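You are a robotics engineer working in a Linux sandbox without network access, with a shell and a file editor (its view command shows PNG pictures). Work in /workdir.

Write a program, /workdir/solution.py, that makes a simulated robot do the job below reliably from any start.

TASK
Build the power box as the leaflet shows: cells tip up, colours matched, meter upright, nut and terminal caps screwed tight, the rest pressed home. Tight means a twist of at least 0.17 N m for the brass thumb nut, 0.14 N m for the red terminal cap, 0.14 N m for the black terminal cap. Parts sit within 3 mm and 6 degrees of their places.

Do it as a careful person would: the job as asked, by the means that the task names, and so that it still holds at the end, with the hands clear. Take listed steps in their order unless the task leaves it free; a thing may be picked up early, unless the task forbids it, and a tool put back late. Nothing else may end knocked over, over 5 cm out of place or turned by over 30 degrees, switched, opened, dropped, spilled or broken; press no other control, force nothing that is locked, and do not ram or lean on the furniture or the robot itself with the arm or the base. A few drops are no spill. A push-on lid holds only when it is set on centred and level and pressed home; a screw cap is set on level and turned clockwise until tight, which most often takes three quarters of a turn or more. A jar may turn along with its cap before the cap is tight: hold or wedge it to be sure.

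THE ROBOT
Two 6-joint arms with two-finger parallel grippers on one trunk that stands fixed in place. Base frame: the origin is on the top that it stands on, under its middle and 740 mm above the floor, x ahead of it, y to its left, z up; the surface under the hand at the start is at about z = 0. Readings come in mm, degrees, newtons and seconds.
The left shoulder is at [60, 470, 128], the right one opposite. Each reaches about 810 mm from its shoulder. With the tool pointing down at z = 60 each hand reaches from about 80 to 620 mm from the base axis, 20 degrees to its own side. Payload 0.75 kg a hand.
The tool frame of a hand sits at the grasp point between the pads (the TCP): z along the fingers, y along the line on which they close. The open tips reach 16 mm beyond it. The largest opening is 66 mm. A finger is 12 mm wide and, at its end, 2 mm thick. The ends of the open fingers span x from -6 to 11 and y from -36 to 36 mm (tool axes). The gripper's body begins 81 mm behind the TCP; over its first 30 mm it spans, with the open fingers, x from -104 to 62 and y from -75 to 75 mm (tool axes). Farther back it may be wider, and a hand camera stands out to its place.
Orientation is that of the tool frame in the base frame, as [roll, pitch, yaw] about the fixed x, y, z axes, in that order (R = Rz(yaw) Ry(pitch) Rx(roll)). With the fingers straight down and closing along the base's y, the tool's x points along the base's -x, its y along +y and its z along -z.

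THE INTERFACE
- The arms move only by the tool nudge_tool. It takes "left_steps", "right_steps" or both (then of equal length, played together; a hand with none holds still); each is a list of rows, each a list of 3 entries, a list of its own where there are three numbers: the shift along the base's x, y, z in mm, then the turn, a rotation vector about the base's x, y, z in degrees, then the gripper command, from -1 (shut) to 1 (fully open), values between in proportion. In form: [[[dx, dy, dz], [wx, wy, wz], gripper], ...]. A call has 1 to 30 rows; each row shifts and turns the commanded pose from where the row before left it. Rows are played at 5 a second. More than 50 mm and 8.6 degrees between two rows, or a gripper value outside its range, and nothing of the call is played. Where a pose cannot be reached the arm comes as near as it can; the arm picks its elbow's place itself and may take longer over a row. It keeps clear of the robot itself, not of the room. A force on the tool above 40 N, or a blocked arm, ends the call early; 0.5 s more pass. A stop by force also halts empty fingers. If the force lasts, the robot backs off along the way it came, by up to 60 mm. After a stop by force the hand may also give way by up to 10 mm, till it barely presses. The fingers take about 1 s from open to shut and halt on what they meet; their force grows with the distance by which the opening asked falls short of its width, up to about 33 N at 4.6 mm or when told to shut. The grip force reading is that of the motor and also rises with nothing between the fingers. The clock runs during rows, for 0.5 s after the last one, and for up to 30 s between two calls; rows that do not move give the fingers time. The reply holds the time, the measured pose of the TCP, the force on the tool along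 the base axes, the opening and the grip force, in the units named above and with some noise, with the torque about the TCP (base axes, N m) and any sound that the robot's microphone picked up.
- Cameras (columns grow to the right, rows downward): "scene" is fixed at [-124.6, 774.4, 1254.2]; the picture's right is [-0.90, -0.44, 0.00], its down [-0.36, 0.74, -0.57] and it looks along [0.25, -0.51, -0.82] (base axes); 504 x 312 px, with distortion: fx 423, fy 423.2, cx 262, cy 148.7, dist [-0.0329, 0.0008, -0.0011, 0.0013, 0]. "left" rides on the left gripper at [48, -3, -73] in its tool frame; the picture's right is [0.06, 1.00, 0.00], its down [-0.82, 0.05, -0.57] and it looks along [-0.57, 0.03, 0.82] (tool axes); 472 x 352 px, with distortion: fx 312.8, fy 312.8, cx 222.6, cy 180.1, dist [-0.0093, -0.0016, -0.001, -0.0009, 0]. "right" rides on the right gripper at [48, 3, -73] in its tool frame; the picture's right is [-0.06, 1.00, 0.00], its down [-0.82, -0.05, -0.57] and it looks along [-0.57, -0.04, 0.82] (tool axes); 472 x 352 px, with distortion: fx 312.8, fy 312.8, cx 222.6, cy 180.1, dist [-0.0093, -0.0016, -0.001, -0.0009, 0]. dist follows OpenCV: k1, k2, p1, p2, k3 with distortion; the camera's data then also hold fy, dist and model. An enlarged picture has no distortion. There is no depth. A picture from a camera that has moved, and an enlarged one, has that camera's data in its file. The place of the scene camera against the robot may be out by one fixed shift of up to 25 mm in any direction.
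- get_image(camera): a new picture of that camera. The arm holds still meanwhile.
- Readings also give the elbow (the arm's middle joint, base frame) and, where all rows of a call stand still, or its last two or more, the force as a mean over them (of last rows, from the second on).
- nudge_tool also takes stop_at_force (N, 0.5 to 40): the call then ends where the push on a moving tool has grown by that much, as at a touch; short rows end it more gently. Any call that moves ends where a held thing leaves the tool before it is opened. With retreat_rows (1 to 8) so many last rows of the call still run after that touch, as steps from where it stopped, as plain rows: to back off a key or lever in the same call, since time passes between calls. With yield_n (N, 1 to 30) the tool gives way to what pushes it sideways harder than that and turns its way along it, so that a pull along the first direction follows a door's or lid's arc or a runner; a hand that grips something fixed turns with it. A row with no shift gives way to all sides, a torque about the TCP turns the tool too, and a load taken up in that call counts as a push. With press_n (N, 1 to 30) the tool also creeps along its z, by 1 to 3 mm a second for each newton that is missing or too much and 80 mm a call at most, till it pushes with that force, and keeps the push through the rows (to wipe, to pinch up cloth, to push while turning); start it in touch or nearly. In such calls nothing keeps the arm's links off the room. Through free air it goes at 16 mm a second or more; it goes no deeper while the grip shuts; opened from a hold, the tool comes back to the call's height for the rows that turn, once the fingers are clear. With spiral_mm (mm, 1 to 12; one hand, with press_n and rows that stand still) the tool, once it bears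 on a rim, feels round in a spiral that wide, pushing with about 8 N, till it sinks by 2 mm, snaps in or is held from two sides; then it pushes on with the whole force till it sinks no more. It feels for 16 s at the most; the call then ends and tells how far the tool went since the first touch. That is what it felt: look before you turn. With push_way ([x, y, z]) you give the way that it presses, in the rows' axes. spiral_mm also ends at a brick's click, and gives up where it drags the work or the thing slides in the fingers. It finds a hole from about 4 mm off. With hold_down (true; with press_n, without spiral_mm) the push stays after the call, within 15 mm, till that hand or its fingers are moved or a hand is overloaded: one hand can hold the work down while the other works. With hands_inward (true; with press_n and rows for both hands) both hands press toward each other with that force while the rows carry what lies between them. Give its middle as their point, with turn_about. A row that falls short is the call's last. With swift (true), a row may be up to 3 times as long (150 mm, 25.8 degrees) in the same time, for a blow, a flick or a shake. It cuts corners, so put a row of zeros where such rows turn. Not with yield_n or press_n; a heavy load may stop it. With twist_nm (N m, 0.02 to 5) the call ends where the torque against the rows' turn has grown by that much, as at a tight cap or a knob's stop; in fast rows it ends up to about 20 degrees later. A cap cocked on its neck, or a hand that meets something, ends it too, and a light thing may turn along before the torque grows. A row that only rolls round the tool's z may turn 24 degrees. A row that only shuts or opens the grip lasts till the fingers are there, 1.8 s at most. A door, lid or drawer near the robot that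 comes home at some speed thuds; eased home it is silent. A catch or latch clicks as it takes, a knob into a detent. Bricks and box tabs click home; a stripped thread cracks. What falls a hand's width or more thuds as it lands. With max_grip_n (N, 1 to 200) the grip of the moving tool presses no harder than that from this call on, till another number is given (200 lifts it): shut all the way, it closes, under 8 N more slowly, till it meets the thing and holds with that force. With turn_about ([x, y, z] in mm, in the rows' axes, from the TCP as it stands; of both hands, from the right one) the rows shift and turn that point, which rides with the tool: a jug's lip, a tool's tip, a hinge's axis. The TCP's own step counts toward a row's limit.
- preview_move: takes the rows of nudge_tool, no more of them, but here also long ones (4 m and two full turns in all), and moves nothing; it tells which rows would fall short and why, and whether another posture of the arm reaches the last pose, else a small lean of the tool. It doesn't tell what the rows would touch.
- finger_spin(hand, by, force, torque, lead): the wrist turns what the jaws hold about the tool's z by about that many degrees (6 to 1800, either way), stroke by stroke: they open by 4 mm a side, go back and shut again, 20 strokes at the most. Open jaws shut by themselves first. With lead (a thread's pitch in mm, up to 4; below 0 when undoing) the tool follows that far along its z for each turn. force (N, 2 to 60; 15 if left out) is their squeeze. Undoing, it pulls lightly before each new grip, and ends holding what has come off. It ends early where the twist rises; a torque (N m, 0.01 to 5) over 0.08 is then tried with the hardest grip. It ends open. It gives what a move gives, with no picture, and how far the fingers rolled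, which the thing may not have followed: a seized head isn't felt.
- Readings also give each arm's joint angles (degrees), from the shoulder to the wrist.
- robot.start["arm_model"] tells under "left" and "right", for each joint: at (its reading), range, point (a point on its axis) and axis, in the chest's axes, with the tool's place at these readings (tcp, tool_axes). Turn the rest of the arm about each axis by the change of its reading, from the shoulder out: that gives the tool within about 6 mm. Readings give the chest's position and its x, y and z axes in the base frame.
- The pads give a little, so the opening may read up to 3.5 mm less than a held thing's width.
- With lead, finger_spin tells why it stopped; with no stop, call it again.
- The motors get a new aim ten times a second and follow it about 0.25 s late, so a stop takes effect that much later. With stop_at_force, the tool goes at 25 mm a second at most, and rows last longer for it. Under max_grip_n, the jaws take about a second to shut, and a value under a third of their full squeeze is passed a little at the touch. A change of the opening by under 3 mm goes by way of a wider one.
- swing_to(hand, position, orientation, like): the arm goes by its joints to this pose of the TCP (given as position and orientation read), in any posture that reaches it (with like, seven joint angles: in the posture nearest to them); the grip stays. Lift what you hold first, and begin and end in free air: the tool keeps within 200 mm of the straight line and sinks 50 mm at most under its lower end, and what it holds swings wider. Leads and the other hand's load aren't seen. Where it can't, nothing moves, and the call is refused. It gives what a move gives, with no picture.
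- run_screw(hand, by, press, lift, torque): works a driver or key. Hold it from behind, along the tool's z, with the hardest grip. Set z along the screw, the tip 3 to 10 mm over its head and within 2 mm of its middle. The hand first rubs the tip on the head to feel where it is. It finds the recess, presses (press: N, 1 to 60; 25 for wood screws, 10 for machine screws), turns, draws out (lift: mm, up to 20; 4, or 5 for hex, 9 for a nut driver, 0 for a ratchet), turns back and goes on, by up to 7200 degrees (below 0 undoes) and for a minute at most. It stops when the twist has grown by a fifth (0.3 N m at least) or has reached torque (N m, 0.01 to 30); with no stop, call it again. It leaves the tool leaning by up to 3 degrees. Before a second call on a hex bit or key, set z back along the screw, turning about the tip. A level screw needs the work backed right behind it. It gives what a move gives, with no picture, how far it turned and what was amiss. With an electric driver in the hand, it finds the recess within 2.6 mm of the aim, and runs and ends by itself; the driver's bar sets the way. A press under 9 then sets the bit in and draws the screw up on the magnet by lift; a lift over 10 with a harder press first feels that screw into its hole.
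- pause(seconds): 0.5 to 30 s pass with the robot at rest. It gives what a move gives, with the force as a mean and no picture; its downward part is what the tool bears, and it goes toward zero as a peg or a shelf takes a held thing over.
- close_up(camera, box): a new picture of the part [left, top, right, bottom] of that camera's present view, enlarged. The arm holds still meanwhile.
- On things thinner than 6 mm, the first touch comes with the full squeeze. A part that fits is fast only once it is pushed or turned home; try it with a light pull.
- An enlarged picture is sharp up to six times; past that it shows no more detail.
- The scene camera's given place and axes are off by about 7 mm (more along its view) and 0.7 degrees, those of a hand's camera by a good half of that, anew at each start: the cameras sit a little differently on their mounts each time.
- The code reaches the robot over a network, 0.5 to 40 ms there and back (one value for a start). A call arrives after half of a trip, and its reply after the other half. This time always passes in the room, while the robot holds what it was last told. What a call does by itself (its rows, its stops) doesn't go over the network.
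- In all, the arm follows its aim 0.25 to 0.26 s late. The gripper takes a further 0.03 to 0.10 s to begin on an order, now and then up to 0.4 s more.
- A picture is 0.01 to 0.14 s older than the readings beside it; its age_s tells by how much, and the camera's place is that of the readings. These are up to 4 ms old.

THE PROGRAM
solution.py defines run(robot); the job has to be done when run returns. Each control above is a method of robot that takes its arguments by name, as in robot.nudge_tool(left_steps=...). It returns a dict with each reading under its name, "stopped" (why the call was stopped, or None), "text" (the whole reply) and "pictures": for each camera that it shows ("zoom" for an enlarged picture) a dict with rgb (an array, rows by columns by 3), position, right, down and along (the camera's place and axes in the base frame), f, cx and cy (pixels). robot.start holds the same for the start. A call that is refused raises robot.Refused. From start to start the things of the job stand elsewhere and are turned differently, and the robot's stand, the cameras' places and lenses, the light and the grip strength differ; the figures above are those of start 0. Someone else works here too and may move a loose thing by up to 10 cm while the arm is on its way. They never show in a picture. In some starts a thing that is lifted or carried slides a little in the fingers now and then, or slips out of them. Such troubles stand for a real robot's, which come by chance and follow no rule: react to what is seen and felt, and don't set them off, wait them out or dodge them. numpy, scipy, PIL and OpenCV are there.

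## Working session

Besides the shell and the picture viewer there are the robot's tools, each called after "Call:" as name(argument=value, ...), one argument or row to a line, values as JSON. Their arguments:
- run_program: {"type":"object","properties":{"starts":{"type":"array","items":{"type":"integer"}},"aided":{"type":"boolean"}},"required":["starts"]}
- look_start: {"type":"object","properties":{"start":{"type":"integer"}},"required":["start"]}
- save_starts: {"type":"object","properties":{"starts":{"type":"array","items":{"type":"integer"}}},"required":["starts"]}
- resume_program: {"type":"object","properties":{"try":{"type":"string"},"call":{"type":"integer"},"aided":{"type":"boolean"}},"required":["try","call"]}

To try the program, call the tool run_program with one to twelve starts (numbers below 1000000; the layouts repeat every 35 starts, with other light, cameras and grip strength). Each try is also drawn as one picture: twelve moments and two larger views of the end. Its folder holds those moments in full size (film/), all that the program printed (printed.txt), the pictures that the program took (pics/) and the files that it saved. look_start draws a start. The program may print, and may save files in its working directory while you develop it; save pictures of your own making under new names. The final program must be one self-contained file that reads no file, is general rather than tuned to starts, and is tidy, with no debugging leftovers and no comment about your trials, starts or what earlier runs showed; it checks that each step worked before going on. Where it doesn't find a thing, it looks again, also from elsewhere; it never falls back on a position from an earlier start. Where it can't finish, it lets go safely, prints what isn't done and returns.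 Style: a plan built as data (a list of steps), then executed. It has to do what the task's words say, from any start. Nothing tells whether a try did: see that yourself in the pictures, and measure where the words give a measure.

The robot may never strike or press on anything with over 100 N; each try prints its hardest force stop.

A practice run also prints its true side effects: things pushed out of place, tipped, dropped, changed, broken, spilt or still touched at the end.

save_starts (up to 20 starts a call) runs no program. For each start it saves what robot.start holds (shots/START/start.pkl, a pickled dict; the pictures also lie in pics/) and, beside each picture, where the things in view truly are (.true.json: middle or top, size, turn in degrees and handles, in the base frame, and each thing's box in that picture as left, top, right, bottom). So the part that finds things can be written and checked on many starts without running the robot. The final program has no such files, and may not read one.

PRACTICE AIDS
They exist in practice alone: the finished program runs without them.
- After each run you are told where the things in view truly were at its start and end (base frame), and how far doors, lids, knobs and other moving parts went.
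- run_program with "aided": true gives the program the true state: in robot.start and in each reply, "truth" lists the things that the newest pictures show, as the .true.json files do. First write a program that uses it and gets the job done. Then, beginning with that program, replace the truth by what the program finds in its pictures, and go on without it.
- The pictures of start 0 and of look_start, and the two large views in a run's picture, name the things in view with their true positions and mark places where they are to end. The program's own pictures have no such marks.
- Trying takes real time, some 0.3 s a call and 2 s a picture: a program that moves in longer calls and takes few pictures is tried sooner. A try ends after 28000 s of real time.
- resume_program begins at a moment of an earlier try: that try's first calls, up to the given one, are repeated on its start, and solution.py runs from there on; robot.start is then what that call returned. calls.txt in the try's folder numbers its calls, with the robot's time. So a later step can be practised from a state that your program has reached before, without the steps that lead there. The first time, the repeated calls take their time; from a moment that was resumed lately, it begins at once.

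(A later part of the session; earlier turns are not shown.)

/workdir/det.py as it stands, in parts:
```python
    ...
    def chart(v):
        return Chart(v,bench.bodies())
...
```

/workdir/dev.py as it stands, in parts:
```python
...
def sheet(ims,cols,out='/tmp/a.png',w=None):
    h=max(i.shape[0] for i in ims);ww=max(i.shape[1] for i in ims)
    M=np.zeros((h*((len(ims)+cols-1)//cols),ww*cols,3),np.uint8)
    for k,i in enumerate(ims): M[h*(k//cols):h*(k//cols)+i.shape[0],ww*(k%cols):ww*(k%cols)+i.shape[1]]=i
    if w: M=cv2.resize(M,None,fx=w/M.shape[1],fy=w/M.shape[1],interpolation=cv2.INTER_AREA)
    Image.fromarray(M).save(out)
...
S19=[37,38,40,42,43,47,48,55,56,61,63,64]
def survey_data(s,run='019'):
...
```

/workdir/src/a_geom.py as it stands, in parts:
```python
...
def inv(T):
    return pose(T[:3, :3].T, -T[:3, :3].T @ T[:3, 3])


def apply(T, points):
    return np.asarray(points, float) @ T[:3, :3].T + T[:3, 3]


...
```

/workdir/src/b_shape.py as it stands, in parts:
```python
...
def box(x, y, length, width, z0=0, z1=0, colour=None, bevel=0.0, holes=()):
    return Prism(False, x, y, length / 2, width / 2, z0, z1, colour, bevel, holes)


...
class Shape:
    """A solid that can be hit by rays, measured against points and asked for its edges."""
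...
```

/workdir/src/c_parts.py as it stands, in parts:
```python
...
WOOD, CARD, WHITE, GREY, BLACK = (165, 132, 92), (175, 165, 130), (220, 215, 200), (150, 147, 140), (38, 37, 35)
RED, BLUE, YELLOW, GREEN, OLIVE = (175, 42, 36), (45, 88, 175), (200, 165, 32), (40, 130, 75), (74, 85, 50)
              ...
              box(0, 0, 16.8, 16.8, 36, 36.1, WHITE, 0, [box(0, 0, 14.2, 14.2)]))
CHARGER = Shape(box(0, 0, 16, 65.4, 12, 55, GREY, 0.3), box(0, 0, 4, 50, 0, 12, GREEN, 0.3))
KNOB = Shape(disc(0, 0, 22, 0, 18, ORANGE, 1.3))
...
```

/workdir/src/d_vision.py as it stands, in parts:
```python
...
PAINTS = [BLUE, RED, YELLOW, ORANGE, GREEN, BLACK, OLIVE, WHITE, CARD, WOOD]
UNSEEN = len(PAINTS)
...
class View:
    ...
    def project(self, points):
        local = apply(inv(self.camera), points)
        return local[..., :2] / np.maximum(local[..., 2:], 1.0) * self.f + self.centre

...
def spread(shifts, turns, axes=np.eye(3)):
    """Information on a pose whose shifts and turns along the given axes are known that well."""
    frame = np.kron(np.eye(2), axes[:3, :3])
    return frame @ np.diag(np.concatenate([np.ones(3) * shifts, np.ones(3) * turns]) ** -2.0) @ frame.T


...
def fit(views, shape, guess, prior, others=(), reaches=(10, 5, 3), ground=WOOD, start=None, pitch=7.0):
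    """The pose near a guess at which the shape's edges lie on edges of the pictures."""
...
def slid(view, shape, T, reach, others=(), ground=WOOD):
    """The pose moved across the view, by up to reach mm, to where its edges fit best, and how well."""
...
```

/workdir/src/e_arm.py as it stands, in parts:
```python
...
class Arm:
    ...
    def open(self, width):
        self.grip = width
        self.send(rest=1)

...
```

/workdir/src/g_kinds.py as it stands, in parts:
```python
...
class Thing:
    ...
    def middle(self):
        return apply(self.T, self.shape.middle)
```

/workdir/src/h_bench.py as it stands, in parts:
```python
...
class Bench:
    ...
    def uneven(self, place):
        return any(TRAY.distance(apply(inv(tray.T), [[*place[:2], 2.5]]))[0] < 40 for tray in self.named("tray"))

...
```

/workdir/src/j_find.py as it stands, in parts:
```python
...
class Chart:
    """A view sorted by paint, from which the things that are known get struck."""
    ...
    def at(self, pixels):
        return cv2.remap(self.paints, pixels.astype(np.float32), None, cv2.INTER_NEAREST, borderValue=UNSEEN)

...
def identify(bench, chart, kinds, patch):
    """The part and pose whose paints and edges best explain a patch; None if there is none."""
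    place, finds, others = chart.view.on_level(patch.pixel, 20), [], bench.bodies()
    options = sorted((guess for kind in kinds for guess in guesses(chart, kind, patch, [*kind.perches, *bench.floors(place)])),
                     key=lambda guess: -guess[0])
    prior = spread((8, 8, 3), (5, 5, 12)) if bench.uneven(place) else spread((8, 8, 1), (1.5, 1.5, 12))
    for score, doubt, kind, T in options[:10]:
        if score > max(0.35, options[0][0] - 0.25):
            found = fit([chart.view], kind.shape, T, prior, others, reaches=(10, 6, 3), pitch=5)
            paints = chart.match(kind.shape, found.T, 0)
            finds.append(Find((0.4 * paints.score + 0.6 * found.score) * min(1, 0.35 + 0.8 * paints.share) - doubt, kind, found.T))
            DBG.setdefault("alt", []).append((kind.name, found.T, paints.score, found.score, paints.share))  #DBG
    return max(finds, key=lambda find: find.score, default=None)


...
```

```bash
cd /workdir; cat src/x_debug.py src/x_truth.py dev.py det.py detrep.py detshow.py lg py; cat /tmp/tail.py
```

```text
import time,pickle,re
np.set_printoptions(suppress=True,precision=2,linewidth=200)
DBG=dict(calls=0,t=0,views=0,quiet=False)
def LOG(*a):
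    if DBG['quiet']: return
    with open('log.txt','a') as f: print('%4d %6.1f'%(DBG['calls'],DBG['t']),*[round(float(x),2) if isinstance(x,float) else x for x in a],file=f)
def TRACE(arm,control,arguments):
    DBG['calls']+=1;DBG['t']=arm.reply['t']
    extra=[l for l in arm.reply['text'].split('\n') if l.strip() and 'joints allow' not in l and not re.match(r'(t|left_[a-z_ ]+|right_[a-z_ ]+|chest \w+):',l)]
    a={k:(len(v) if k.endswith('steps') else v) for k,v in arguments.items()}
    LOG('      >',control[:6],a,arm.tool[:3,3],'F',arm.force,'M',arm.reply[arm.hand+'_torque'],'w',arm.opening,arm.reply[arm.hand+'_grasp_force'],'STOP '+arm.reply['stopped'] if arm.reply['stopped'] else '',' / '.join(extra)[:400])
def KEEP(arm,view):
    DBG['calls']+=1;view.number=DBG['views'];DBG['views']+=1
    with open('views.pkl','ab') as f:
        pickle.dump(dict(png=cv2.imencode('.png',view.rgb)[1],f=view.f,cx=view.centre[0]+PIXEL_ORIGIN,cy=view.centre[1]+PIXEL_ORIGIN,right=view.read[:3,0],down=view.read[:3,1],along=view.read[:3,2],position=view.read[:3,3],q=view.q,opening=view.opening,hand=arm.hand,errors=arm.errors.copy(),given=arm.given_mount,call=DBG['calls'],tag=DBG.get('tag')),f)
def PS(T):
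    return '[%.1f %.1f %.1f | %.1f %.1f %.1f]'%(*T[:3,3],*Rotation.from_matrix(T[:3,:3]).as_euler('xyz',degrees=True))
import warnings;warnings.filterwarnings('ignore','Gimbal')
NAMES={'power box base':'base','power box hood':'hood','battery cell':'cell','contact plate':'plate','brass thumb nut':'nut','finned charger':'charger','switch knob':'knob','charging outlet':'outlet','volt meter':'meter','red terminal cap':'red cap','black terminal cap':'black cap'}
def thing_from_truth(t):
    k=KINDS.get(NAMES.get(t['name'],t['name']))
    if k is None: return None
    R=rz(t['yaw'])@ry(t['tilt']);return Thing(k,pose(R,np.array(t['centre'])-R@k.shape.middle-[0,0,.5*(k.shape.high[2]%2>.5)]))
def dev_leaflet():
    return np.array([(495+z*.4,y,z) for y in range(-230,260,14) for z in range(0,260,14)],float)
class Spy:
    """keeps the newest truth"""
    def __init__(s,robot): s.robot=robot;s.start=robot.start;s.Refused=robot.Refused;DBG['truth']=robot.start.get('truth',[]);DBG['all']={}
    def __getattr__(s,n):
        def f(**k):
            r=getattr(s.robot,n)(**k)
            if r.get('truth'):
                DBG['truth']=r['truth']
                for t in r['truth']: DBG['all'][t['name'],tuple(t['centre'])]=t
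            return r
        return f
def TRUTH(arm,thing,carrier,place):
    arm.look();T=[(thing_from_truth(t),t) for t in DBG['truth']]
    c=[x for x in T if x[0] and x[0].kind is carrier.kind];m=[x for x in T if x[0] and x[0].kind is thing.kind]
    if c and m:
        d=[(apply(inv(c[0][0].T),x[0].middle)-place-thing.shape.middle,x[1]) for x in m];d=min(d,key=lambda x:norm(x[0]))
        LOG('  TRUTH',thing.kind.name,d[0],'yaw',d[1]['yaw'],'tilt',d[1]['tilt'],d[1]['foot_top_z'],'carrier',c[0][1]['centre'],c[0][1]['yaw'],{k:v for k,v in d[1].items() if k not in('name','centre','size','yaw','tilt','foot_top_z','box','handles')})
    else: LOG('  TRUTH none')
def dev_start(robot):
    robot=Spy(robot);B=Builder(robot);A=B.arms
    base=thing_from_truth([t for t in robot.start['truth'] if t['name']=='power box base'][0]).T
    c=base[:3,3]+[0,0,20];V=[];F={a:[] for a in A}
    for a in A: a.follow([PARKED]);a.parked=True;F[a].append(a.look())
    for a in A[::-1]:
        C=[];az0=heading(c-SHOULDER[a.hand])
        for d,az,sl,ro in itertools.product((330,420,520),range(-75,76,25),(10,25,40,55),range(-90,91,45)):
            q=a.gaze(c,d,az0+az,sl,ro)
            if leeway(q)<3 or q[1]<-15 or abs(q[5])>110: continue
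            T=a.tool_at(q);P=apply(T,np.r_[BODY_CORNERS,[[0,0,16]]])
            if T[2,2]>-.5 or (P[:,2]<np.where(P[:,0]>430,290,190)).any() or np.hypot(P[:,0],P[:,1]).min()<130: continue
            C.append(q)
        C=np.array(C);W=np.array([2,2,1,1,1,.6]);S=[a.q]
        for i in range(5): S.append(C[np.argmax(np.min([norm((C-q)*W) for q in S],0))])
        for k,q in enumerate(sorted(S[1:],key=lambda q:q[5])):
            a.grip=30 if k==1 else 66
            a.follow([q],rest=1);F[a].append(a.look())
            if k==1: a.open(66)
            V.append((a,a.look(c+[0,0,10],240)))
        for x,y,az in((210,190,0),(450,170,0),(450,450,25)): a.follow([a.gaze(np.array([x,y*a.side,0.]),470,180+az*a.side,0)]);a.look()
        a.follow([PARKED])
        calibrate_mount(a,F[a])
    for rough in(True,False):
        base=calibrate_joints(A,[x for x in (sight_base(a,v,base,rough) for a,v in V) if x],base)
    LOG('calib',DBG['calib'],A[0].errors,A[1].errors)
    for t in robot.start['truth']: DBG['all'][t['name'],tuple(t['centre'])]=t
    T=[x for x in map(thing_from_truth,DBG['all'].values()) if x]
    B.bench.things=[t for i,t in enumerate(T) if not any(u.kind is t.kind and norm(u.middle-t.middle)<8 for u in T[:i])]
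    fix=shift(*(base[:3,3]-B.bench.named('base')[0].T[:3,3]))
    for t in B.bench.things: t.T=fix@t.T
    B.bench.named('base')[0].T=base;B.bench.clutter=dev_leaflet()
    LOG([t for t in DBG['all'].values() if set(t)-{'name','centre','size','yaw','tilt','foot_top_z','box','handles'}][:3])
    LOG([t.kind.name for t in B.bench.things],{(t['name'],tuple(t['size'])) for t in DBG['all'].values()})
    return B
def CHECKPOINT(B):
    T=B.bench.things;ix=lambda t:None if t is None else T.index(t)
    d=dict(calls=DBG['calls'],things=[{**{k:v for k,v in vars(t).items() if k not in('shape',)},'kind':t.kind.name,'carrier':ix(t.carrier)} for t in T],
        arms=[{**{k:v for k,v in vars(a).items() if k not in('robot','lens','reply')},'held':ix(a.held)} for a in B.arms],bench={k:v for k,v in vars(B.bench).items() if isinstance(v,np.ndarray)})
    with open('states.pkl','ab') as f: pickle.dump(d,f)
def dev_resume(robot,run,call):
    robot=Spy(robot);st=dict(robot.start)
    if 'left_position' not in st: st=robot.pause(seconds=.5)
    st['pictures']={h:robot.get_image(camera=h)['pictures'][h] for h in HANDS};robot.start=st
    B=Builder(robot)
    def each(n):
        try:
            f=open(f'/workdir/runs/{run}/{n}','rb')
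            while True: yield pickle.load(f)
        except (EOFError,FileNotFoundError): return
    S=[d for d in each('states.pkl') if d['calls']<=call]
    if S:
        d=S[-1];T=B.bench.things=[Thing(KINDS[t['kind']],t['own']) for t in d['things']];get=lambda i:None if i is None else T[i]
        for t,s in zip(T,d['things']): vars(t).update(s,kind=t.kind,carrier=get(s['carrier']))
        for a,s in zip(B.arms,d['arms']): vars(a).update(s,held=get(s['held']));a.note(st)
        vars(B.bench).update(d['bench'])
    else:
        for v in each('views.pkl'):
            a=B.arms[HANDS.index(v['hand'])];a.errors=v['errors'];a.given_mount=v['given']
    return B
def TELL(arm,*names):
    arm.look();LOG('  TELL',[(t['name'][-6:],t['centre'],t['yaw'],t['tilt'],t['foot_top_z']) for t in DBG['truth'] if any(n in t['name'] for n in names)])
import pickle,time,json,glob,os,sys
from PIL import Image
from plot import panel,grid
for f in ['head','x_debug']+sorted(os.path.basename(p)[:-3] for p in glob.glob('/workdir/src/[a-m]_*.py')):
    exec(compile(open(f'/workdir/src/{f}.py').read(),f'src/{f}.py','exec'))
DBG['quiet']=True
def load_views(run,tags=None):
    out=[];f=open(f'/workdir/runs/{run}/views.pkl','rb');n=-1
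    while True:
        try: d=pickle.load(f)
        except EOFError: return out
        n+=1
        if tags and not (d['tag'] in tags if not callable(tags) else tags(d,n)): continue
        d['rgb']=cv2.imdecode(d['png'],1);v=View(d);v.number=n
        for k in('q','opening','hand','errors','given','call','tag'): setattr(v,k,d[k])
        v.arm=arm_of(v);v.arm.adopt(v);out.append(v)
def arm_of(v):
    a=Arm.__new__(Arm);a.hand=v.hand;a.errors=v.errors.copy();a.given_mount=v.given;a.q=v.q;a.opening=v.opening;a.side=1 if v.hand=='left' else -1;a.held=a.hold=None;a.grip=66;return a
def truth(n):
    seen={}
    for c in ['scene','left','right']:
        for t in json.load(open(f'/workdir/shots/{n if os.path.exists(f"/workdir/shots/{n}") else n%35}/pics/000_{c}.true.json'))['things']: seen[(t['name'],tuple(t['centre']))]=t
    return list(seen.values())
def sheet(ims,cols,out='/tmp/a.png',w=None):
    h=max(i.shape[0] for i in ims);ww=max(i.shape[1] for i in ims)
    M=np.zeros((h*((len(ims)+cols-1)//cols),ww*cols,3),np.uint8)
    for k,i in enumerate(ims): M[h*(k//cols):h*(k//cols)+i.shape[0],ww*(k%cols):ww*(k%cols)+i.shape[1]]=i
    if w: M=cv2.resize(M,None,fx=w/M.shape[1],fy=w/M.shape[1],interpolation=cv2.INTER_AREA)
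    Image.fromarray(M).save(out)
def draw(view,shape,T,img=None,k=1,others=(),text=None,gamma=.7):
    if img is None: img=cv2.resize((255*(view.rgb/255.)**gamma).astype(np.uint8),None,fx=k,fy=k)
    if text: cv2.putText(img,text,(3,14),0,.5,(255,255,0),1,cv2.LINE_AA)
    if shape is None: return img
    o=outline_of(view,shape,T,others,pitch=5)
    if len(o.points)==0: return img
    for p,s in zip((o.pixels(T)[0]+.5)*k-.5,o.signed):
        cv2.circle(img,(int(p[0]*16),int(p[1]*16)),10,(0,255,255) if s else (255,0,255),-1,cv2.LINE_AA,4)
    return img
S11=[0,1,2,3,4,7,10,14,20,27,29,30]
def bundle(build,par,free,obs,iters=8,reach=(8,6,4,4,3,3,3,3),sig=3.,priors=None):
    """obs: list of [views,T]"""
    par=dict(par);p0=dict(par);T0=[o[1].copy() for o in obs]
    for it in range(iters):
        rc=reach[min(it,len(reach)-1)]
        sh=build(**par);n=len(free);N=n+6*len(obs)
        shs=[build(**{**par,k:par[k]+1e-4}) for k in free]
        H=np.zeros((N,N));g=np.zeros(N);sc=[]
        for i,ob in enumerate(obs):
            vs,T=ob
            for v in vs:
                o=outline_of(v,sh,T,pitch=5)
                if len(o.points)<5: continue
                eye=apply(inv(T),v.camera[:3,3]);sp=1.5 ** round(math.log(max(5/v.scale(apply(T,sh.middle)),0.7),1.5))
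                allp=sh.edges(eye,sp)[1]
                from scipy.spatial import cKDTree
                idx=cKDTree(allp).query(o.points)[1]
                at,nrm,place,worth=o.seek(T,rc);w=max(.8,rc*.35)
                share=worth*np.exp(-.5*(place/w)**2);share*=(o.weight/(share.sum(1)+.25))[:,None]/w**2
                J=np.zeros((len(at),N))
                J[:,n+6*i:n+6*i+6]=edge_slopes(v,apply(T,o.points),nrm,apply(T,sh.middle))
                for j,s2 in enumerate(shs):
                    e=s2.edges(eye,sp)[1]
                    if len(e)==len(allp): J[:,j]=np.sum((v.project(apply(T,e[idx]))-at)*nrm,1)/1e-4
                J[np.abs(J)>500]=0
                H+=J.T@(J*share.sum(1)[:,None]);g+=J.T@np.sum(share*place,1)
                sc.append(o.weight@np.max(worth*np.exp(-.5*(place/1.3)**2),1)/o.weight.sum())
            P=spread(30,10) if priors is None else priors
            s_=slice(n+6*i,n+6*i+6);H[s_,s_]+=P;g[s_]+=P@change_between(T,T0[i],sh.middle)
        for j,k in enumerate(free): H[j,j]+=1/sig**2;g[j]+=(p0[k]-par[k])/sig**2
        d=np.linalg.solve(H,g)
        for j,k in enumerate(free): par[k]+=d[j]
        for i,ob in enumerate(obs): ob[1]=moved(ob[1],sh.middle,d[n+6*i:n+6*i+6])
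    sd=np.sqrt(np.diag(np.linalg.inv(H)))
    print('score %.2f'%np.mean(sc),' '.join(f'{k}={par[k]:.1f}' for j,k in enumerate(free)))
    return par
def defaults(f):
    import inspect
    return {k:v.default for k,v in inspect.signature(f).parameters.items()}
def fits(run): return {(n,k):T for n,k,T in pickle.load(open(f'/workdir/runs/{run}/fits.pkl','rb'))}
def show(run,numbers,cols=3,k=1,w=None,ret=False,overlay=True):
    F=fits(run) if os.path.exists(f'/workdir/runs/{run}/fits.pkl') else {};ims=[]
    for v in load_views(run,lambda d,n:n in numbers):
        im=draw(v,None,None,k=k,text=f'{run[4:]} #{v.number} {v.tag}')
        for (n,name),T in F.items():
            if n==v.number and overlay: draw(v,KINDS[name].shape,T,im,k=k)
        ims.append(im)
    if ret: return ims
    sheet(ims,cols,w=w)
def flat(v,T,z,half=20,k=10,gridstep=5):
    g=np.arange(-half*k,half*k)/k;X,Y=np.meshgrid(g,-g)
    im=sample((255*(v.rgb/255.)**.7).astype(np.uint8),v.project(apply(T,np.dstack([X,Y,X*0+z]))))
    for a in range(0,2*half*k,gridstep*k):
        for b in range(0,2*half*k,gridstep*k): cv2.circle(im,(a,b),2 if a==b==half*k else 1,(255,0,255),-1)
    return im
exec(open('/workdir/src/x_truth.py').read())
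S14=[0,1,3,4,5,6,8,9,10,11]
def scene_data(run):
    """calibrated full views of the untouched table, and the true things"""
    s=int(run.split('start')[1])
    if run.startswith('011'):
        V=[v for v in load_views(run,['survey','finger']) if v.f<400];E=dict(zip(HANDS,pickle.load(open('cal11.pkl','rb'))[s][0]))
    else:
        A=load_views(run);E={v.hand:v.errors for v in A if np.abs(v.errors).max()>0};V=[v for v in A[:28] if v.f<400 and v.hand in E]
    for v in V: v.arm.errors=E[v.hand].copy();v.arm.adopt(v)
    for h in HANDS:
        W=[v for v in V if v.hand==h];g=W and white_balance(W)
        for v in W: v.arm.gains=g
    T=[t for t in map(thing_from_truth,truth(s)) if t];b=T[0]
    d=[v.on_level(v.project(apply(S,b.shape.middle)),b.middle[2])-b.middle for v in V for S,sc in [slid(v,b.shape,b.T,14)] if sc>.35]
    f=fit(V,b.shape,shift(*np.median(d,0))@b.T,spread((5,5,.1),(.1,.1,.1)),reaches=(4,3));d=f.T[:3,3]-b.T[:3,3]
    for t in T: t.T=shift(*d)@t.T
    return V,T
RUNS=[f'011_start{s}' for s in S11]
def tiles(s):
    V=load_views(f'011_start{s}',['tile']);E=dict(zip(HANDS,pickle.load(open('cal11.pkl','rb'))[s][0]))
    for v in V: v.arm.errors=E[v.hand].copy();v.arm.adopt(v)
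    return V
S19=[37,38,40,42,43,47,48,55,56,61,63,64]
def survey_data(s,run='019'):
    base,G=pickle.load(open(f'runs/{run}_start{s}/base.pkl','rb'));out=[]
    for v in load_views(f'{run}_start{s}'):
        v.arm.gains=G[v.hand]
        if not np.abs(v.errors[:6]).max(): continue
        if v.f<320: out.append((v,[]))
        else: out[-1][1].append(v)
    T=[t for t in map(thing_from_truth,truth(s)) if t];d=base[:3,3]-T[0].T[:3,3]
    for t in T: t.T=shift(*d)@t.T
    return base,out,T
from dev import *
def report(finds,T):
    out=[];left=list(T)
    for f in finds:
        m=apply(f.T,f.kind.shape.middle);t=min(T,key=lambda t:norm(t.middle-m));d=norm(t.middle-m)
        if d<14 and t.kind is f.kind:
            if t in left: left.remove(t)
            a=angle(t.T[:3,2],f.T[:3,2]) if f.kind.period==15 else min(norm(rotvec(inv(t.T)@f.T@pose(rz(k)))) for k in range(0,360,f.kind.period))
            out.append('%s %.2f'%(f.kind.name,f.score)+(' !!d%.0f a%.0f'%(d,a) if d>5 or a>10 else ''))
        else: out.append('%s %.2f @%d,%d%s%s'%(f.kind.name.upper(),f.score,*m[:2],' lying' if f.T[2,2]<.9 else '',' !!is '+t.kind.name if d<14 else ''))
    return '; '.join(out)+''.join(' !!MISSED %s %d,%d'%(t.kind.name,*t.middle[:2]) for t in left if t.kind.name!='base')
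def detect(s):
    base,V,T=survey_data(s);t0=time.time();bench=Bench([]);bench.things=[Thing(KINDS['base'],base)];R=[]
    def chart(v):
        return Chart(v,bench.bodies())
    for n in('hood','tray'):
        F=[identify(bench,c,k,p) for v,_ in V for c in [chart(v)] for p,k in leads(c,[KINDS[n]]) if p.area>6000];F=sorted([f for f in F if f],key=lambda f:-f.score)
        bench.things.append(Thing(F[0].kind,F[0].T))
    small=[k for n,k in KINDS.items() if n not in('base','hood','tray')];t1=time.time()
    for v,Z in V:
        for z in Z:
            c=chart(z);L=[(p,k) for p,k in leads(c,small) ];m=min([norm(p.pixel-z.size/2) for p,k in L],default=0);L=[(p,k) for p,k in L if norm(p.pixel-z.size/2)<m+60]
            for p,k in L:
                DBG['alt']=[];f=identify(bench,c,k,p);R.append((z.number,z.on_level(p.pixel,20),f and (f.score,f.kind.name,f.T),DBG['alt']))
    print(s,'%.0f %.0fs'%(t1-t0,time.time()-t1),len(R),flush=True);pickle.dump(R,open(f'/tmp/det{s}.pkl','wb'))
if __name__=='__main__':
    for s in sys.argv[1:]: detect(int(s))
from dev import *
good={};bad=[]
for s in S19:
    if not os.path.exists(f'/tmp/det{s}.pkl'): continue
    base=pickle.load(open(f'runs/019_start{s}/base.pkl','rb'))[0];T=[t for t in map(thing_from_truth,truth(s)) if t];d=base[:3,3]-T[0].T[:3,3]
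    for t in T: t.T=shift(*d)@t.T
    R=pickle.load(open(f'/tmp/det{s}.pkl','rb'));best={t:0 for t in T if t.kind.name not in('base','hood')}
    for n,place,f,alt in R:
        if not f: continue
        sc,name,X=f;k=KINDS[name];m=apply(X,k.shape.middle);t=min(T,key=lambda t:norm(t.middle-m));d=norm(t.middle-m)
        a=angle(t.T[:3,2],X[:3,2]) if k.period==15 else min(norm(rotvec(inv(t.T)@X@pose(rz(j)))) for j in range(0,360,k.period))
        if abs(t.T[2,2])<.999: a=abs(angle(t.T[:3,2],EZ)-angle(X[:3,2],EZ))
        if d<20:
            if t.kind is k and d<7 and a<12: good.setdefault(name,[]).append(sc);best[t]=max(best[t],sc)
            else: bad.append((sc,s,n,name,'is '+t.kind.name,round(d),round(a)))
        elif sum(u.kind is k for u in T)>=sum(p.part==name for p in PLAN) and name!='wider nut': bad.append((sc,s,n,name,'false',m[:2].round()))
        else: good.setdefault(name+'?',[]).append(sc)
    for t,b in best.items():
        if b<.5: print('weak',s,t.kind.name,t.middle.round(),round(b,2))
for k,x in sorted(good.items()): print(k,len(x),np.percentile(x,[0,10,50,100]))
for b in sorted(bad,key=lambda b:-b[0])[:int(sys.argv[1])]: print('%.2f'%b[0],*b[1:])
from dev import *
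ims=[]
for a in sys.argv[1:]:
    s,*r=a.split(':');R=pickle.load(open(f'/tmp/det{s}.pkl','rb'))
    if len(r)==2:
        c=np.array([*map(float,r),20]);V=[v for v in load_views(f'019_start{s}',lambda d,n:d['f']>900 and n>21) if np.all(np.abs(v.project(c)-v.size/2)<v.size/2)]
        if not V: print('never zoomed',a);continue
        v=min(V,key=lambda v:norm(v.project(c)-v.size/2));e=min([x for x in R if x[0]==v.number and norm(x[1]-c)<30],key=lambda x:norm(x[1]-c),default=(0,c,None,[]))
    else:
        v=load_views(f'019_start{s}',lambda d,n:n==int(re.match(r'\d+',r[0])[0]))[0];e=max([x for x in R if x[0]==v.number and x[2] and x[2][1].startswith(r[0].lstrip('0123456789'))],key=lambda x:x[2][0])
    im=draw(v,None,None)
    if e[2]: draw(v,KINDS[e[2][1]].shape,e[2][2],im)
    im=cv2.getRectSubPix(im,(230,230),tuple(map(float,v.project(e[1]))))
    for i,t in enumerate([f'{s}:{v.number} '+(str(apply(e[2][2],KINDS[e[2][1]].shape.middle).round()) if e[2] else '')]+['%s %s %.2f %.2f %.1f'%(x[0],'up' if x[1][2,2]>.7 else 'ly' if x[1][2,2]>-.7 else 'dn',*x[2:]) for x in sorted(e[3],key=lambda x:-x[2]-x[3])[:2]]): cv2.putText(im,t,(2,12+13*i),0,.42,(255,255,0),1,cv2.LINE_AA)
    ims.append(im)
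sheet(ims,6)
#!/bin/bash
# lg run [from-pattern] : log without settle noise
sed -E 's/ +(left|right) joints allow[^]]*\]//g; s/> nudge_ \{.(l|r)(eft|ight)_steps.: /> \1{/' /workdir/runs/$1/log.txt | sed -n "/${2:-calib}/,/${3:-NEVER}/p" | awk '/ settle /{s=1;next} s&&/ > /{s=0;next} {s=0;print}' | cut -c1-${W:-200}
#!/bin/bash
cd /workdir; OMP_NUM_THREADS=1 OPENBLAS_NUM_THREADS=1 PYTHONPATH=$PYTHONPATH:/workdir exec python3 "$@"
def run(robot):
    B=Builder(robot);S=Scout(B.bench)
    for a in B.arms: a.follow([PARKED]);a.parked=True
    DBG['tag']='calib';S.calibrate();tried=[]
    kinds=[k for n,k in KINDS.items() if n not in('base','hood','tray')]
    for view in S.tour(np.ones(len(TABLE),bool),[]):
        LOG('survey',view.number,view.arm.hand,view.camera[:3,3]);chart=Chart(view);chart.strike(BASE,B.bench.things[0].T);DBG['tag']='zoom';here=[]
        for colours in sorted({c for k in kinds for c in k.marks}):
            for pixel,area in chart.patches(colours):
                place=view.on_level(pixel,20);around=chart.at(square(pixel,6,(20+area**.5)*view.scale(place)/6))
                if not 25<area<5500 or GROUND[around].sum()<.25*np.sum(around!=UNSEEN) or norm(TABLE-place).min()>50 or sum(norm(p-place)<18 for p in tried)>=2 or any(norm(p-place)<25 for p in here): continue
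                tried.append(place);here.append(place);view.arm.look(place,130)
        DBG['tag']='survey'
    pickle.dump((B.bench.things[0].T,{a.hand:a.gains for a in B.arms}),open('base.pkl','wb'))
    LOG('end')
```

View /workdir/start0/pics/000_scene.png

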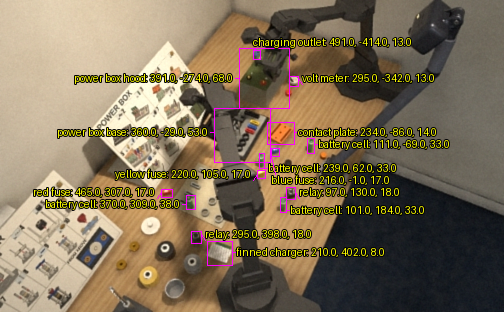

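```bash
cd /workdir; ls runs | tail -15; ls runs/019_start37 runs/014_start6; cat fake.py; cat routes.py
```

```text
016_start3
017_start3
018_start5
019_start37
019_start38
019_start40
019_start42
019_start43
019_start47
019_start48
019_start55
019_start56
019_start61
019_start63
019_start64
runs/014_start6:
calls.txt
film
film.png
fits.pkl
log.txt
pics
printed.txt
solution.py
views.pkl

runs/019_start37:
base.pkl
calls.txt
film
film.png
log.txt
pics
printed.txt
solution.py
views.pkl
# kinematic stand-in for the robot: checks that a program runs and that its rows are legal
import pickle,numpy as np,sys
class Fake:
    class Refused(Exception): pass
    def __init__(s,G,n=1):
        import json
        s.G=G;s.start=pickle.load(open(f'/workdir/shots/{n}/start.pkl','rb'));s.start['truth']=json.load(open(f'/workdir/shots/{n}/pics/000_scene.true.json'))['things']
        s.r=dict(s.start);s.T={h:G['pose'](G['Rotation'].from_euler('xyz',s.r[h+'_orientation'],degrees=True).as_matrix(),s.r[h+'_position']) for h in G['HANDS']}
        s.M={h:G['inv'](s.T[h])@G['View'](s.start['pictures'][h]).read for h in s.T}
    def nudge_tool(s,**kw):
        G=s.G;s.r=dict(s.r)
        for h in s.T:
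            for d,w,g in kw.get(h+'_steps',[]):
                assert G['norm'](d)<=50 and G['norm'](w)<=8.6
                s.T[h]=G['pose'](G['rot'](w)@s.T[h][:3,:3],s.T[h][:3,3]+d);s.r['t']+=.2;s.r[h+'_opening']=33*(g+1)
            s.r[h+'_position']=list(s.T[h][:3,3]);s.r[h+'_orientation']=list(G['Rotation'].from_matrix(s.T[h][:3,:3]).as_euler('xyz',degrees=True))
            s.r[h+'_joint angles']=list(np.insert(G['ik'](h,s.T[h])*G['SENSE'][h],2,0))
        s.r['t']+=.5;s.r['text']='';s.r['stopped']=None;return s.r
    def close_up(s,camera,box):
        C=s.T[camera]@s.M[camera];p=dict(s.start['pictures'][camera]);p.update(right=C[:3,0],down=C[:3,1],along=C[:3,2],position=C[:3,3])
        return dict(pictures=dict(zoom=p))
if __name__=='__main__':
    import os;G={};exec(open('solution.py').read(),G);d='/tmp/fake/start'+sys.argv[1];os.makedirs(d,exist_ok=True);os.chdir(d);os.system(f'rm -f {d}/*')
    G['run'](Fake(G,int(sys.argv[1])))
from dev import *
import dev;exec(open('src/x_truth.py').read())
from fake import Fake
for s in map(int,sys.argv[1:]):
    rb=Fake(vars(dev),s);arms=[Arm(rb,h) for h in HANDS];B=Bench(arms);B.things=[thing_from_truth(t) for t in truth(s)];B.clutter=dev_leaflet()
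    for st in PLAN:
        c=[t for t in B.named(st.part) if t.carrier is None]
        on=B.named(st.onto)[0]
        if not c: t=Thing(KINDS[st.part],shift(*st.place));t.carrier=on;B.things.append(t);continue
        t=c[0];t0=time.time()
        try:
            next_leg(B,t,on.T@shift(*st.place),bool(st.twist));cost,r=DBG['route'];a,h,f,b=r[-1];G=b.grasp(h,f)
            print(s,st.part,'%.2fs cost %.0f'%(time.time()-t0,cost),[(HANDS[h][0],int(angle((a.T@a.grasp(h,f))[:3,2],-EZ)+.5),int(angle((b.T@b.grasp(h,f))[:3,2],-EZ)+.5)) for a,h,f,b in r],'tipz %.0f w%.0f yaw %.0f room %.1f'%(apply(G,[0,0,16])[2],t.kind.grasps.widths[f],heading(G[:,1]),B.room(B.cloud(t),b.T@G,t.kind.grasps.widths[f]+3)))
        except Failed as e: print(s,e,time.time()-t0)
        t.own=shift(*st.place);t.carrier=on
```

```bash
cd /workdir; python3 - <<'E'
import re
p='src/c_parts.py';s=open(p).read()
s=s.replace("CHARGER = Shape(box(0, 0, 16, 65.4, 12, 55, GREY, 0.3), box(0, 0, 4, 50, 0, 12, GREEN, 0.3))",
"CHARGER = Shape(box(0, 0, 16, 66, 12, 13.5, GREY), box(0, 0, 10, 64, 13.5, 55, GREY), box(0, 0, 4, 50, 0, 12, GREEN, 0.3),\n                *[box(0, 6.27 * i, 16, 1.9, 13.5, 55, GREY) for i in range(-5, 6)])")
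open(p,'w').write(s)
p='src/j_find.py';s=open(p).read()
s=s.replace("prior = spread((8, 8, 3), (5, 5, 12)) if bench.uneven(place) else spread((8, 8, 1), (1.5, 1.5, 12))","prior = spread((8, 8, 0.7), (3, 3, 12) if bench.uneven(place) else (1.5, 1.5, 12))")
s=s.replace("found = fit([chart.view], kind.shape, T, prior, others, reaches=(10, 6, 3), pitch=5)","start = slid(chart.view, kind.shape, T, 4, others)[0]\n            found = fit([chart.view], kind.shape, T, prior, others, reaches=(10, 6, 3), start=start, pitch=5)")
open(p,'w').write(s)
E
(./py det.py 37 38 40 42 43 47 & ./py det.py 48 55 56 61 63 64; wait) ; ./py detrep.py 25
```

```text
37 1 25s 109
48 1 36s 138
38 2 27s 125
55 2 36s 156
40 1 27s 120
56 1 41s 161
42 1 32s 146
61 1 16s 81
43 1 28s 113
63 2 29s 120
47 2 23s 109
64 2 34s 155
weak 37 cell [232. -93.  32.] 0.37
weak 37 cell [249.  94.  32.] 0
weak 37 nut [118. -42.   8.] 0
weak 37 relay [147.  92.  18.] 0
weak 38 cell [270. 268.  38.] 0.46
weak 40 cell [ 55. 202.  32.] 0.31
weak 42 cell [ 286. -139.   32.] 0.49
weak 48 cell [ 43. 190.  32.] 0.4
weak 55 yellow fuse [197. 185.  16.] 0.43
weak 55 relay [479. 264.  13.] 0
weak 61 relay [485. 154.  13.] 0
weak 63 cell [48. 91. 32.] 0.45
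weak 63 cell [120.   1.  32.] 0.46
weak 64 charger [417.  78.  30.] 0
black cap? 103 [0.11 0.24 0.34 0.73]
blue fuse 29 [0.62 0.67 0.78 0.87]
blue fuse? 1 [0.58 0.58 0.58 0.58]
cell 206 [0.26 0.45 0.63 0.79]
cell? 12 [0.46 0.47 0.54 0.65]
charger 60 [0.35 0.48 0.57 0.7 ]
knob? 29 [0.62 0.65 0.79 0.83]
meter 5 [0.65 0.67 0.73 0.79]
meter? 125 [0.22 0.25 0.37 0.79]
nut 22 [0.42 0.52 0.71 0.82]
outlet 6 [0.52 0.66 0.82 0.85]
outlet? 25 [0.39 0.52 0.85 0.95]
plate 30 [0.47 0.5  0.58 0.82]
red cap? 26 [0.57 0.65 0.74 0.8 ]
red fuse 37 [0.58 0.68 0.73 0.89]
relay 34 [0.59 0.65 0.73 0.9 ]
relay? 5 [0.61 0.66 0.78 0.8 ]
wider nut? 41 [0.22 0.54 0.63 0.69]
yellow fuse 31 [0.37 0.43 0.71 0.8 ]
0.72 40 96 cell is cell 8 2
0.71 37 103 red fuse is red fuse 13 10
0.69 48 52 red fuse is red fuse 11 5
0.69 48 56 red fuse is red fuse 11 3
0.68 48 54 red fuse is red fuse 11 3
0.67 48 32 yellow fuse is yellow fuse 14 5
0.65 63 90 charger is charger 8 7
0.64 48 31 yellow fuse is yellow fuse 14 3
0.61 63 87 charger is charger 8 7
0.60 48 30 yellow fuse is yellow fuse 14 5
0.60 63 45 meter false [ 230. -343.]
0.60 40 133 meter is meter 2 71
0.59 38 83 meter is meter 1 73
0.58 55 90 meter is outlet 4 144
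0.53 48 93 yellow fuse is yellow fuse 13 87
0.52 48 110 yellow fuse is yellow fuse 13 87
0.52 48 95 yellow fuse is yellow fuse 12 87
0.52 48 91 yellow fuse is yellow fuse 12 87
0.52 48 59 black cap is relay 11 89
0.49 37 125 charger is charger 16 2
0.47 56 38 black cap is relay 13 96
0.47 37 29 black cap is relay 8 96
0.45 48 29 meter is red fuse 14 1
0.45 64 102 meter is yellow fuse 14 8
0.44 37 87 meter is charger 16 3
```

```bash
cd /workdir; ./py detshow.py 37:232:-93 37:249:94 37:118:-42 37:147:92 40:55:202 55:479:264 61:485:154 64:417:78 63:45meter 40:133meter 38:83meter 55:90meter 48:59black 56:38black 37:103red 48:52red 48:93yellow 63:48:91
```

```text
(no output)
```

View /tmp/a.png

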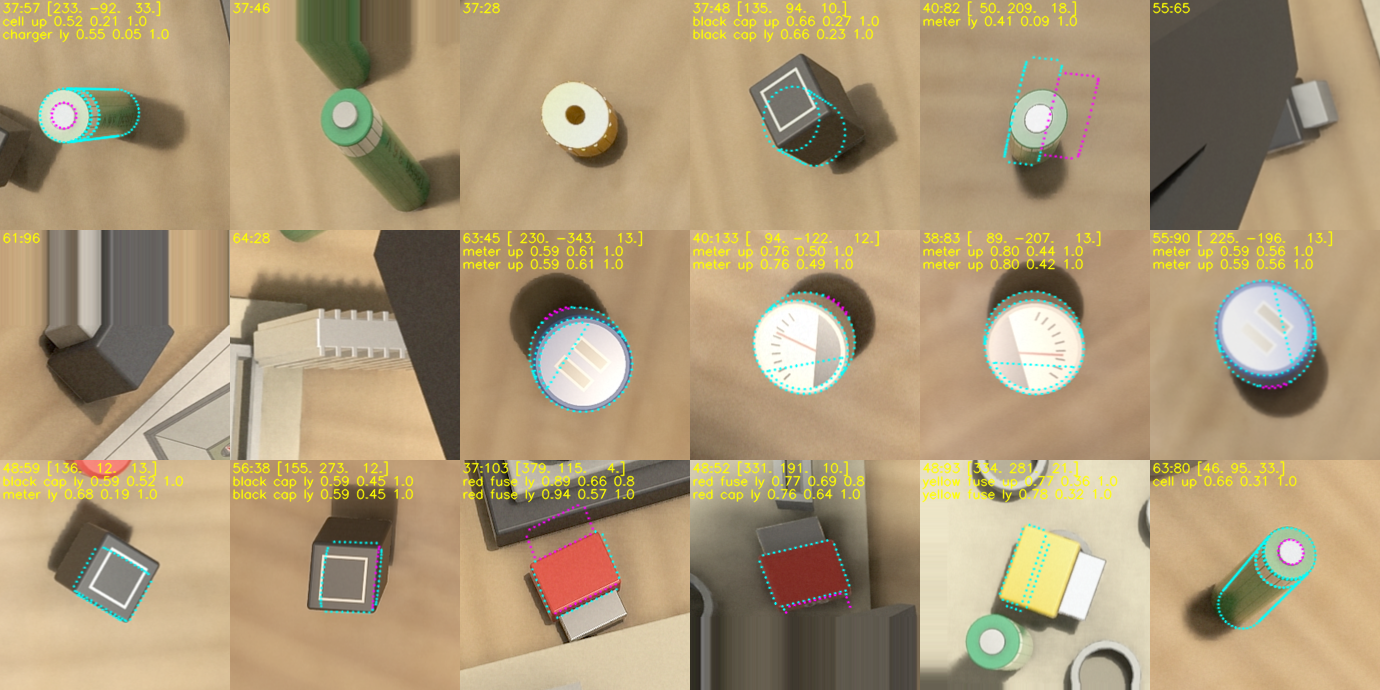

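```bash
cd /workdir; cat > /tmp/g.py <<'E'
from dev import *
ims=[]
for s in S19:
    base,V,T=survey_data(s)
    X,Y=np.meshgrid(np.arange(800,-130,-5.),np.arange(800,-900,-5.),indexing='ij');P=np.dstack([X,Y,0*X])
    wood=np.zeros(X.shape);vis=np.zeros(X.shape);card=wood.copy()
    for v,_ in V:
        c=Chart(v);a=c.at(v.project(P));a[apply(inv(v.camera),P)[...,2]<50]=UNSEEN
        wood+=a==PAINTS.index(WOOD);card+=a==PAINTS.index(CARD);vis+=a!=UNSEEN
    im=np.zeros(X.shape+(3,),np.uint8);im[vis>0]=(60,60,160);im[card>0]=(0,160,0);im[wood>0]=(220,180,120)
    for t in T: cv2.circle(im,(int((800-t.middle[1])/5),int((800-t.middle[0])/5)),2,(255,0,0),-1)
    cv2.putText(im,str(s),(3,14),0,.5,(255,255,0),1);ims.append(im)
sheet(ims,4)
E
./py /tmp/g.py
```

```text
(no output)
```

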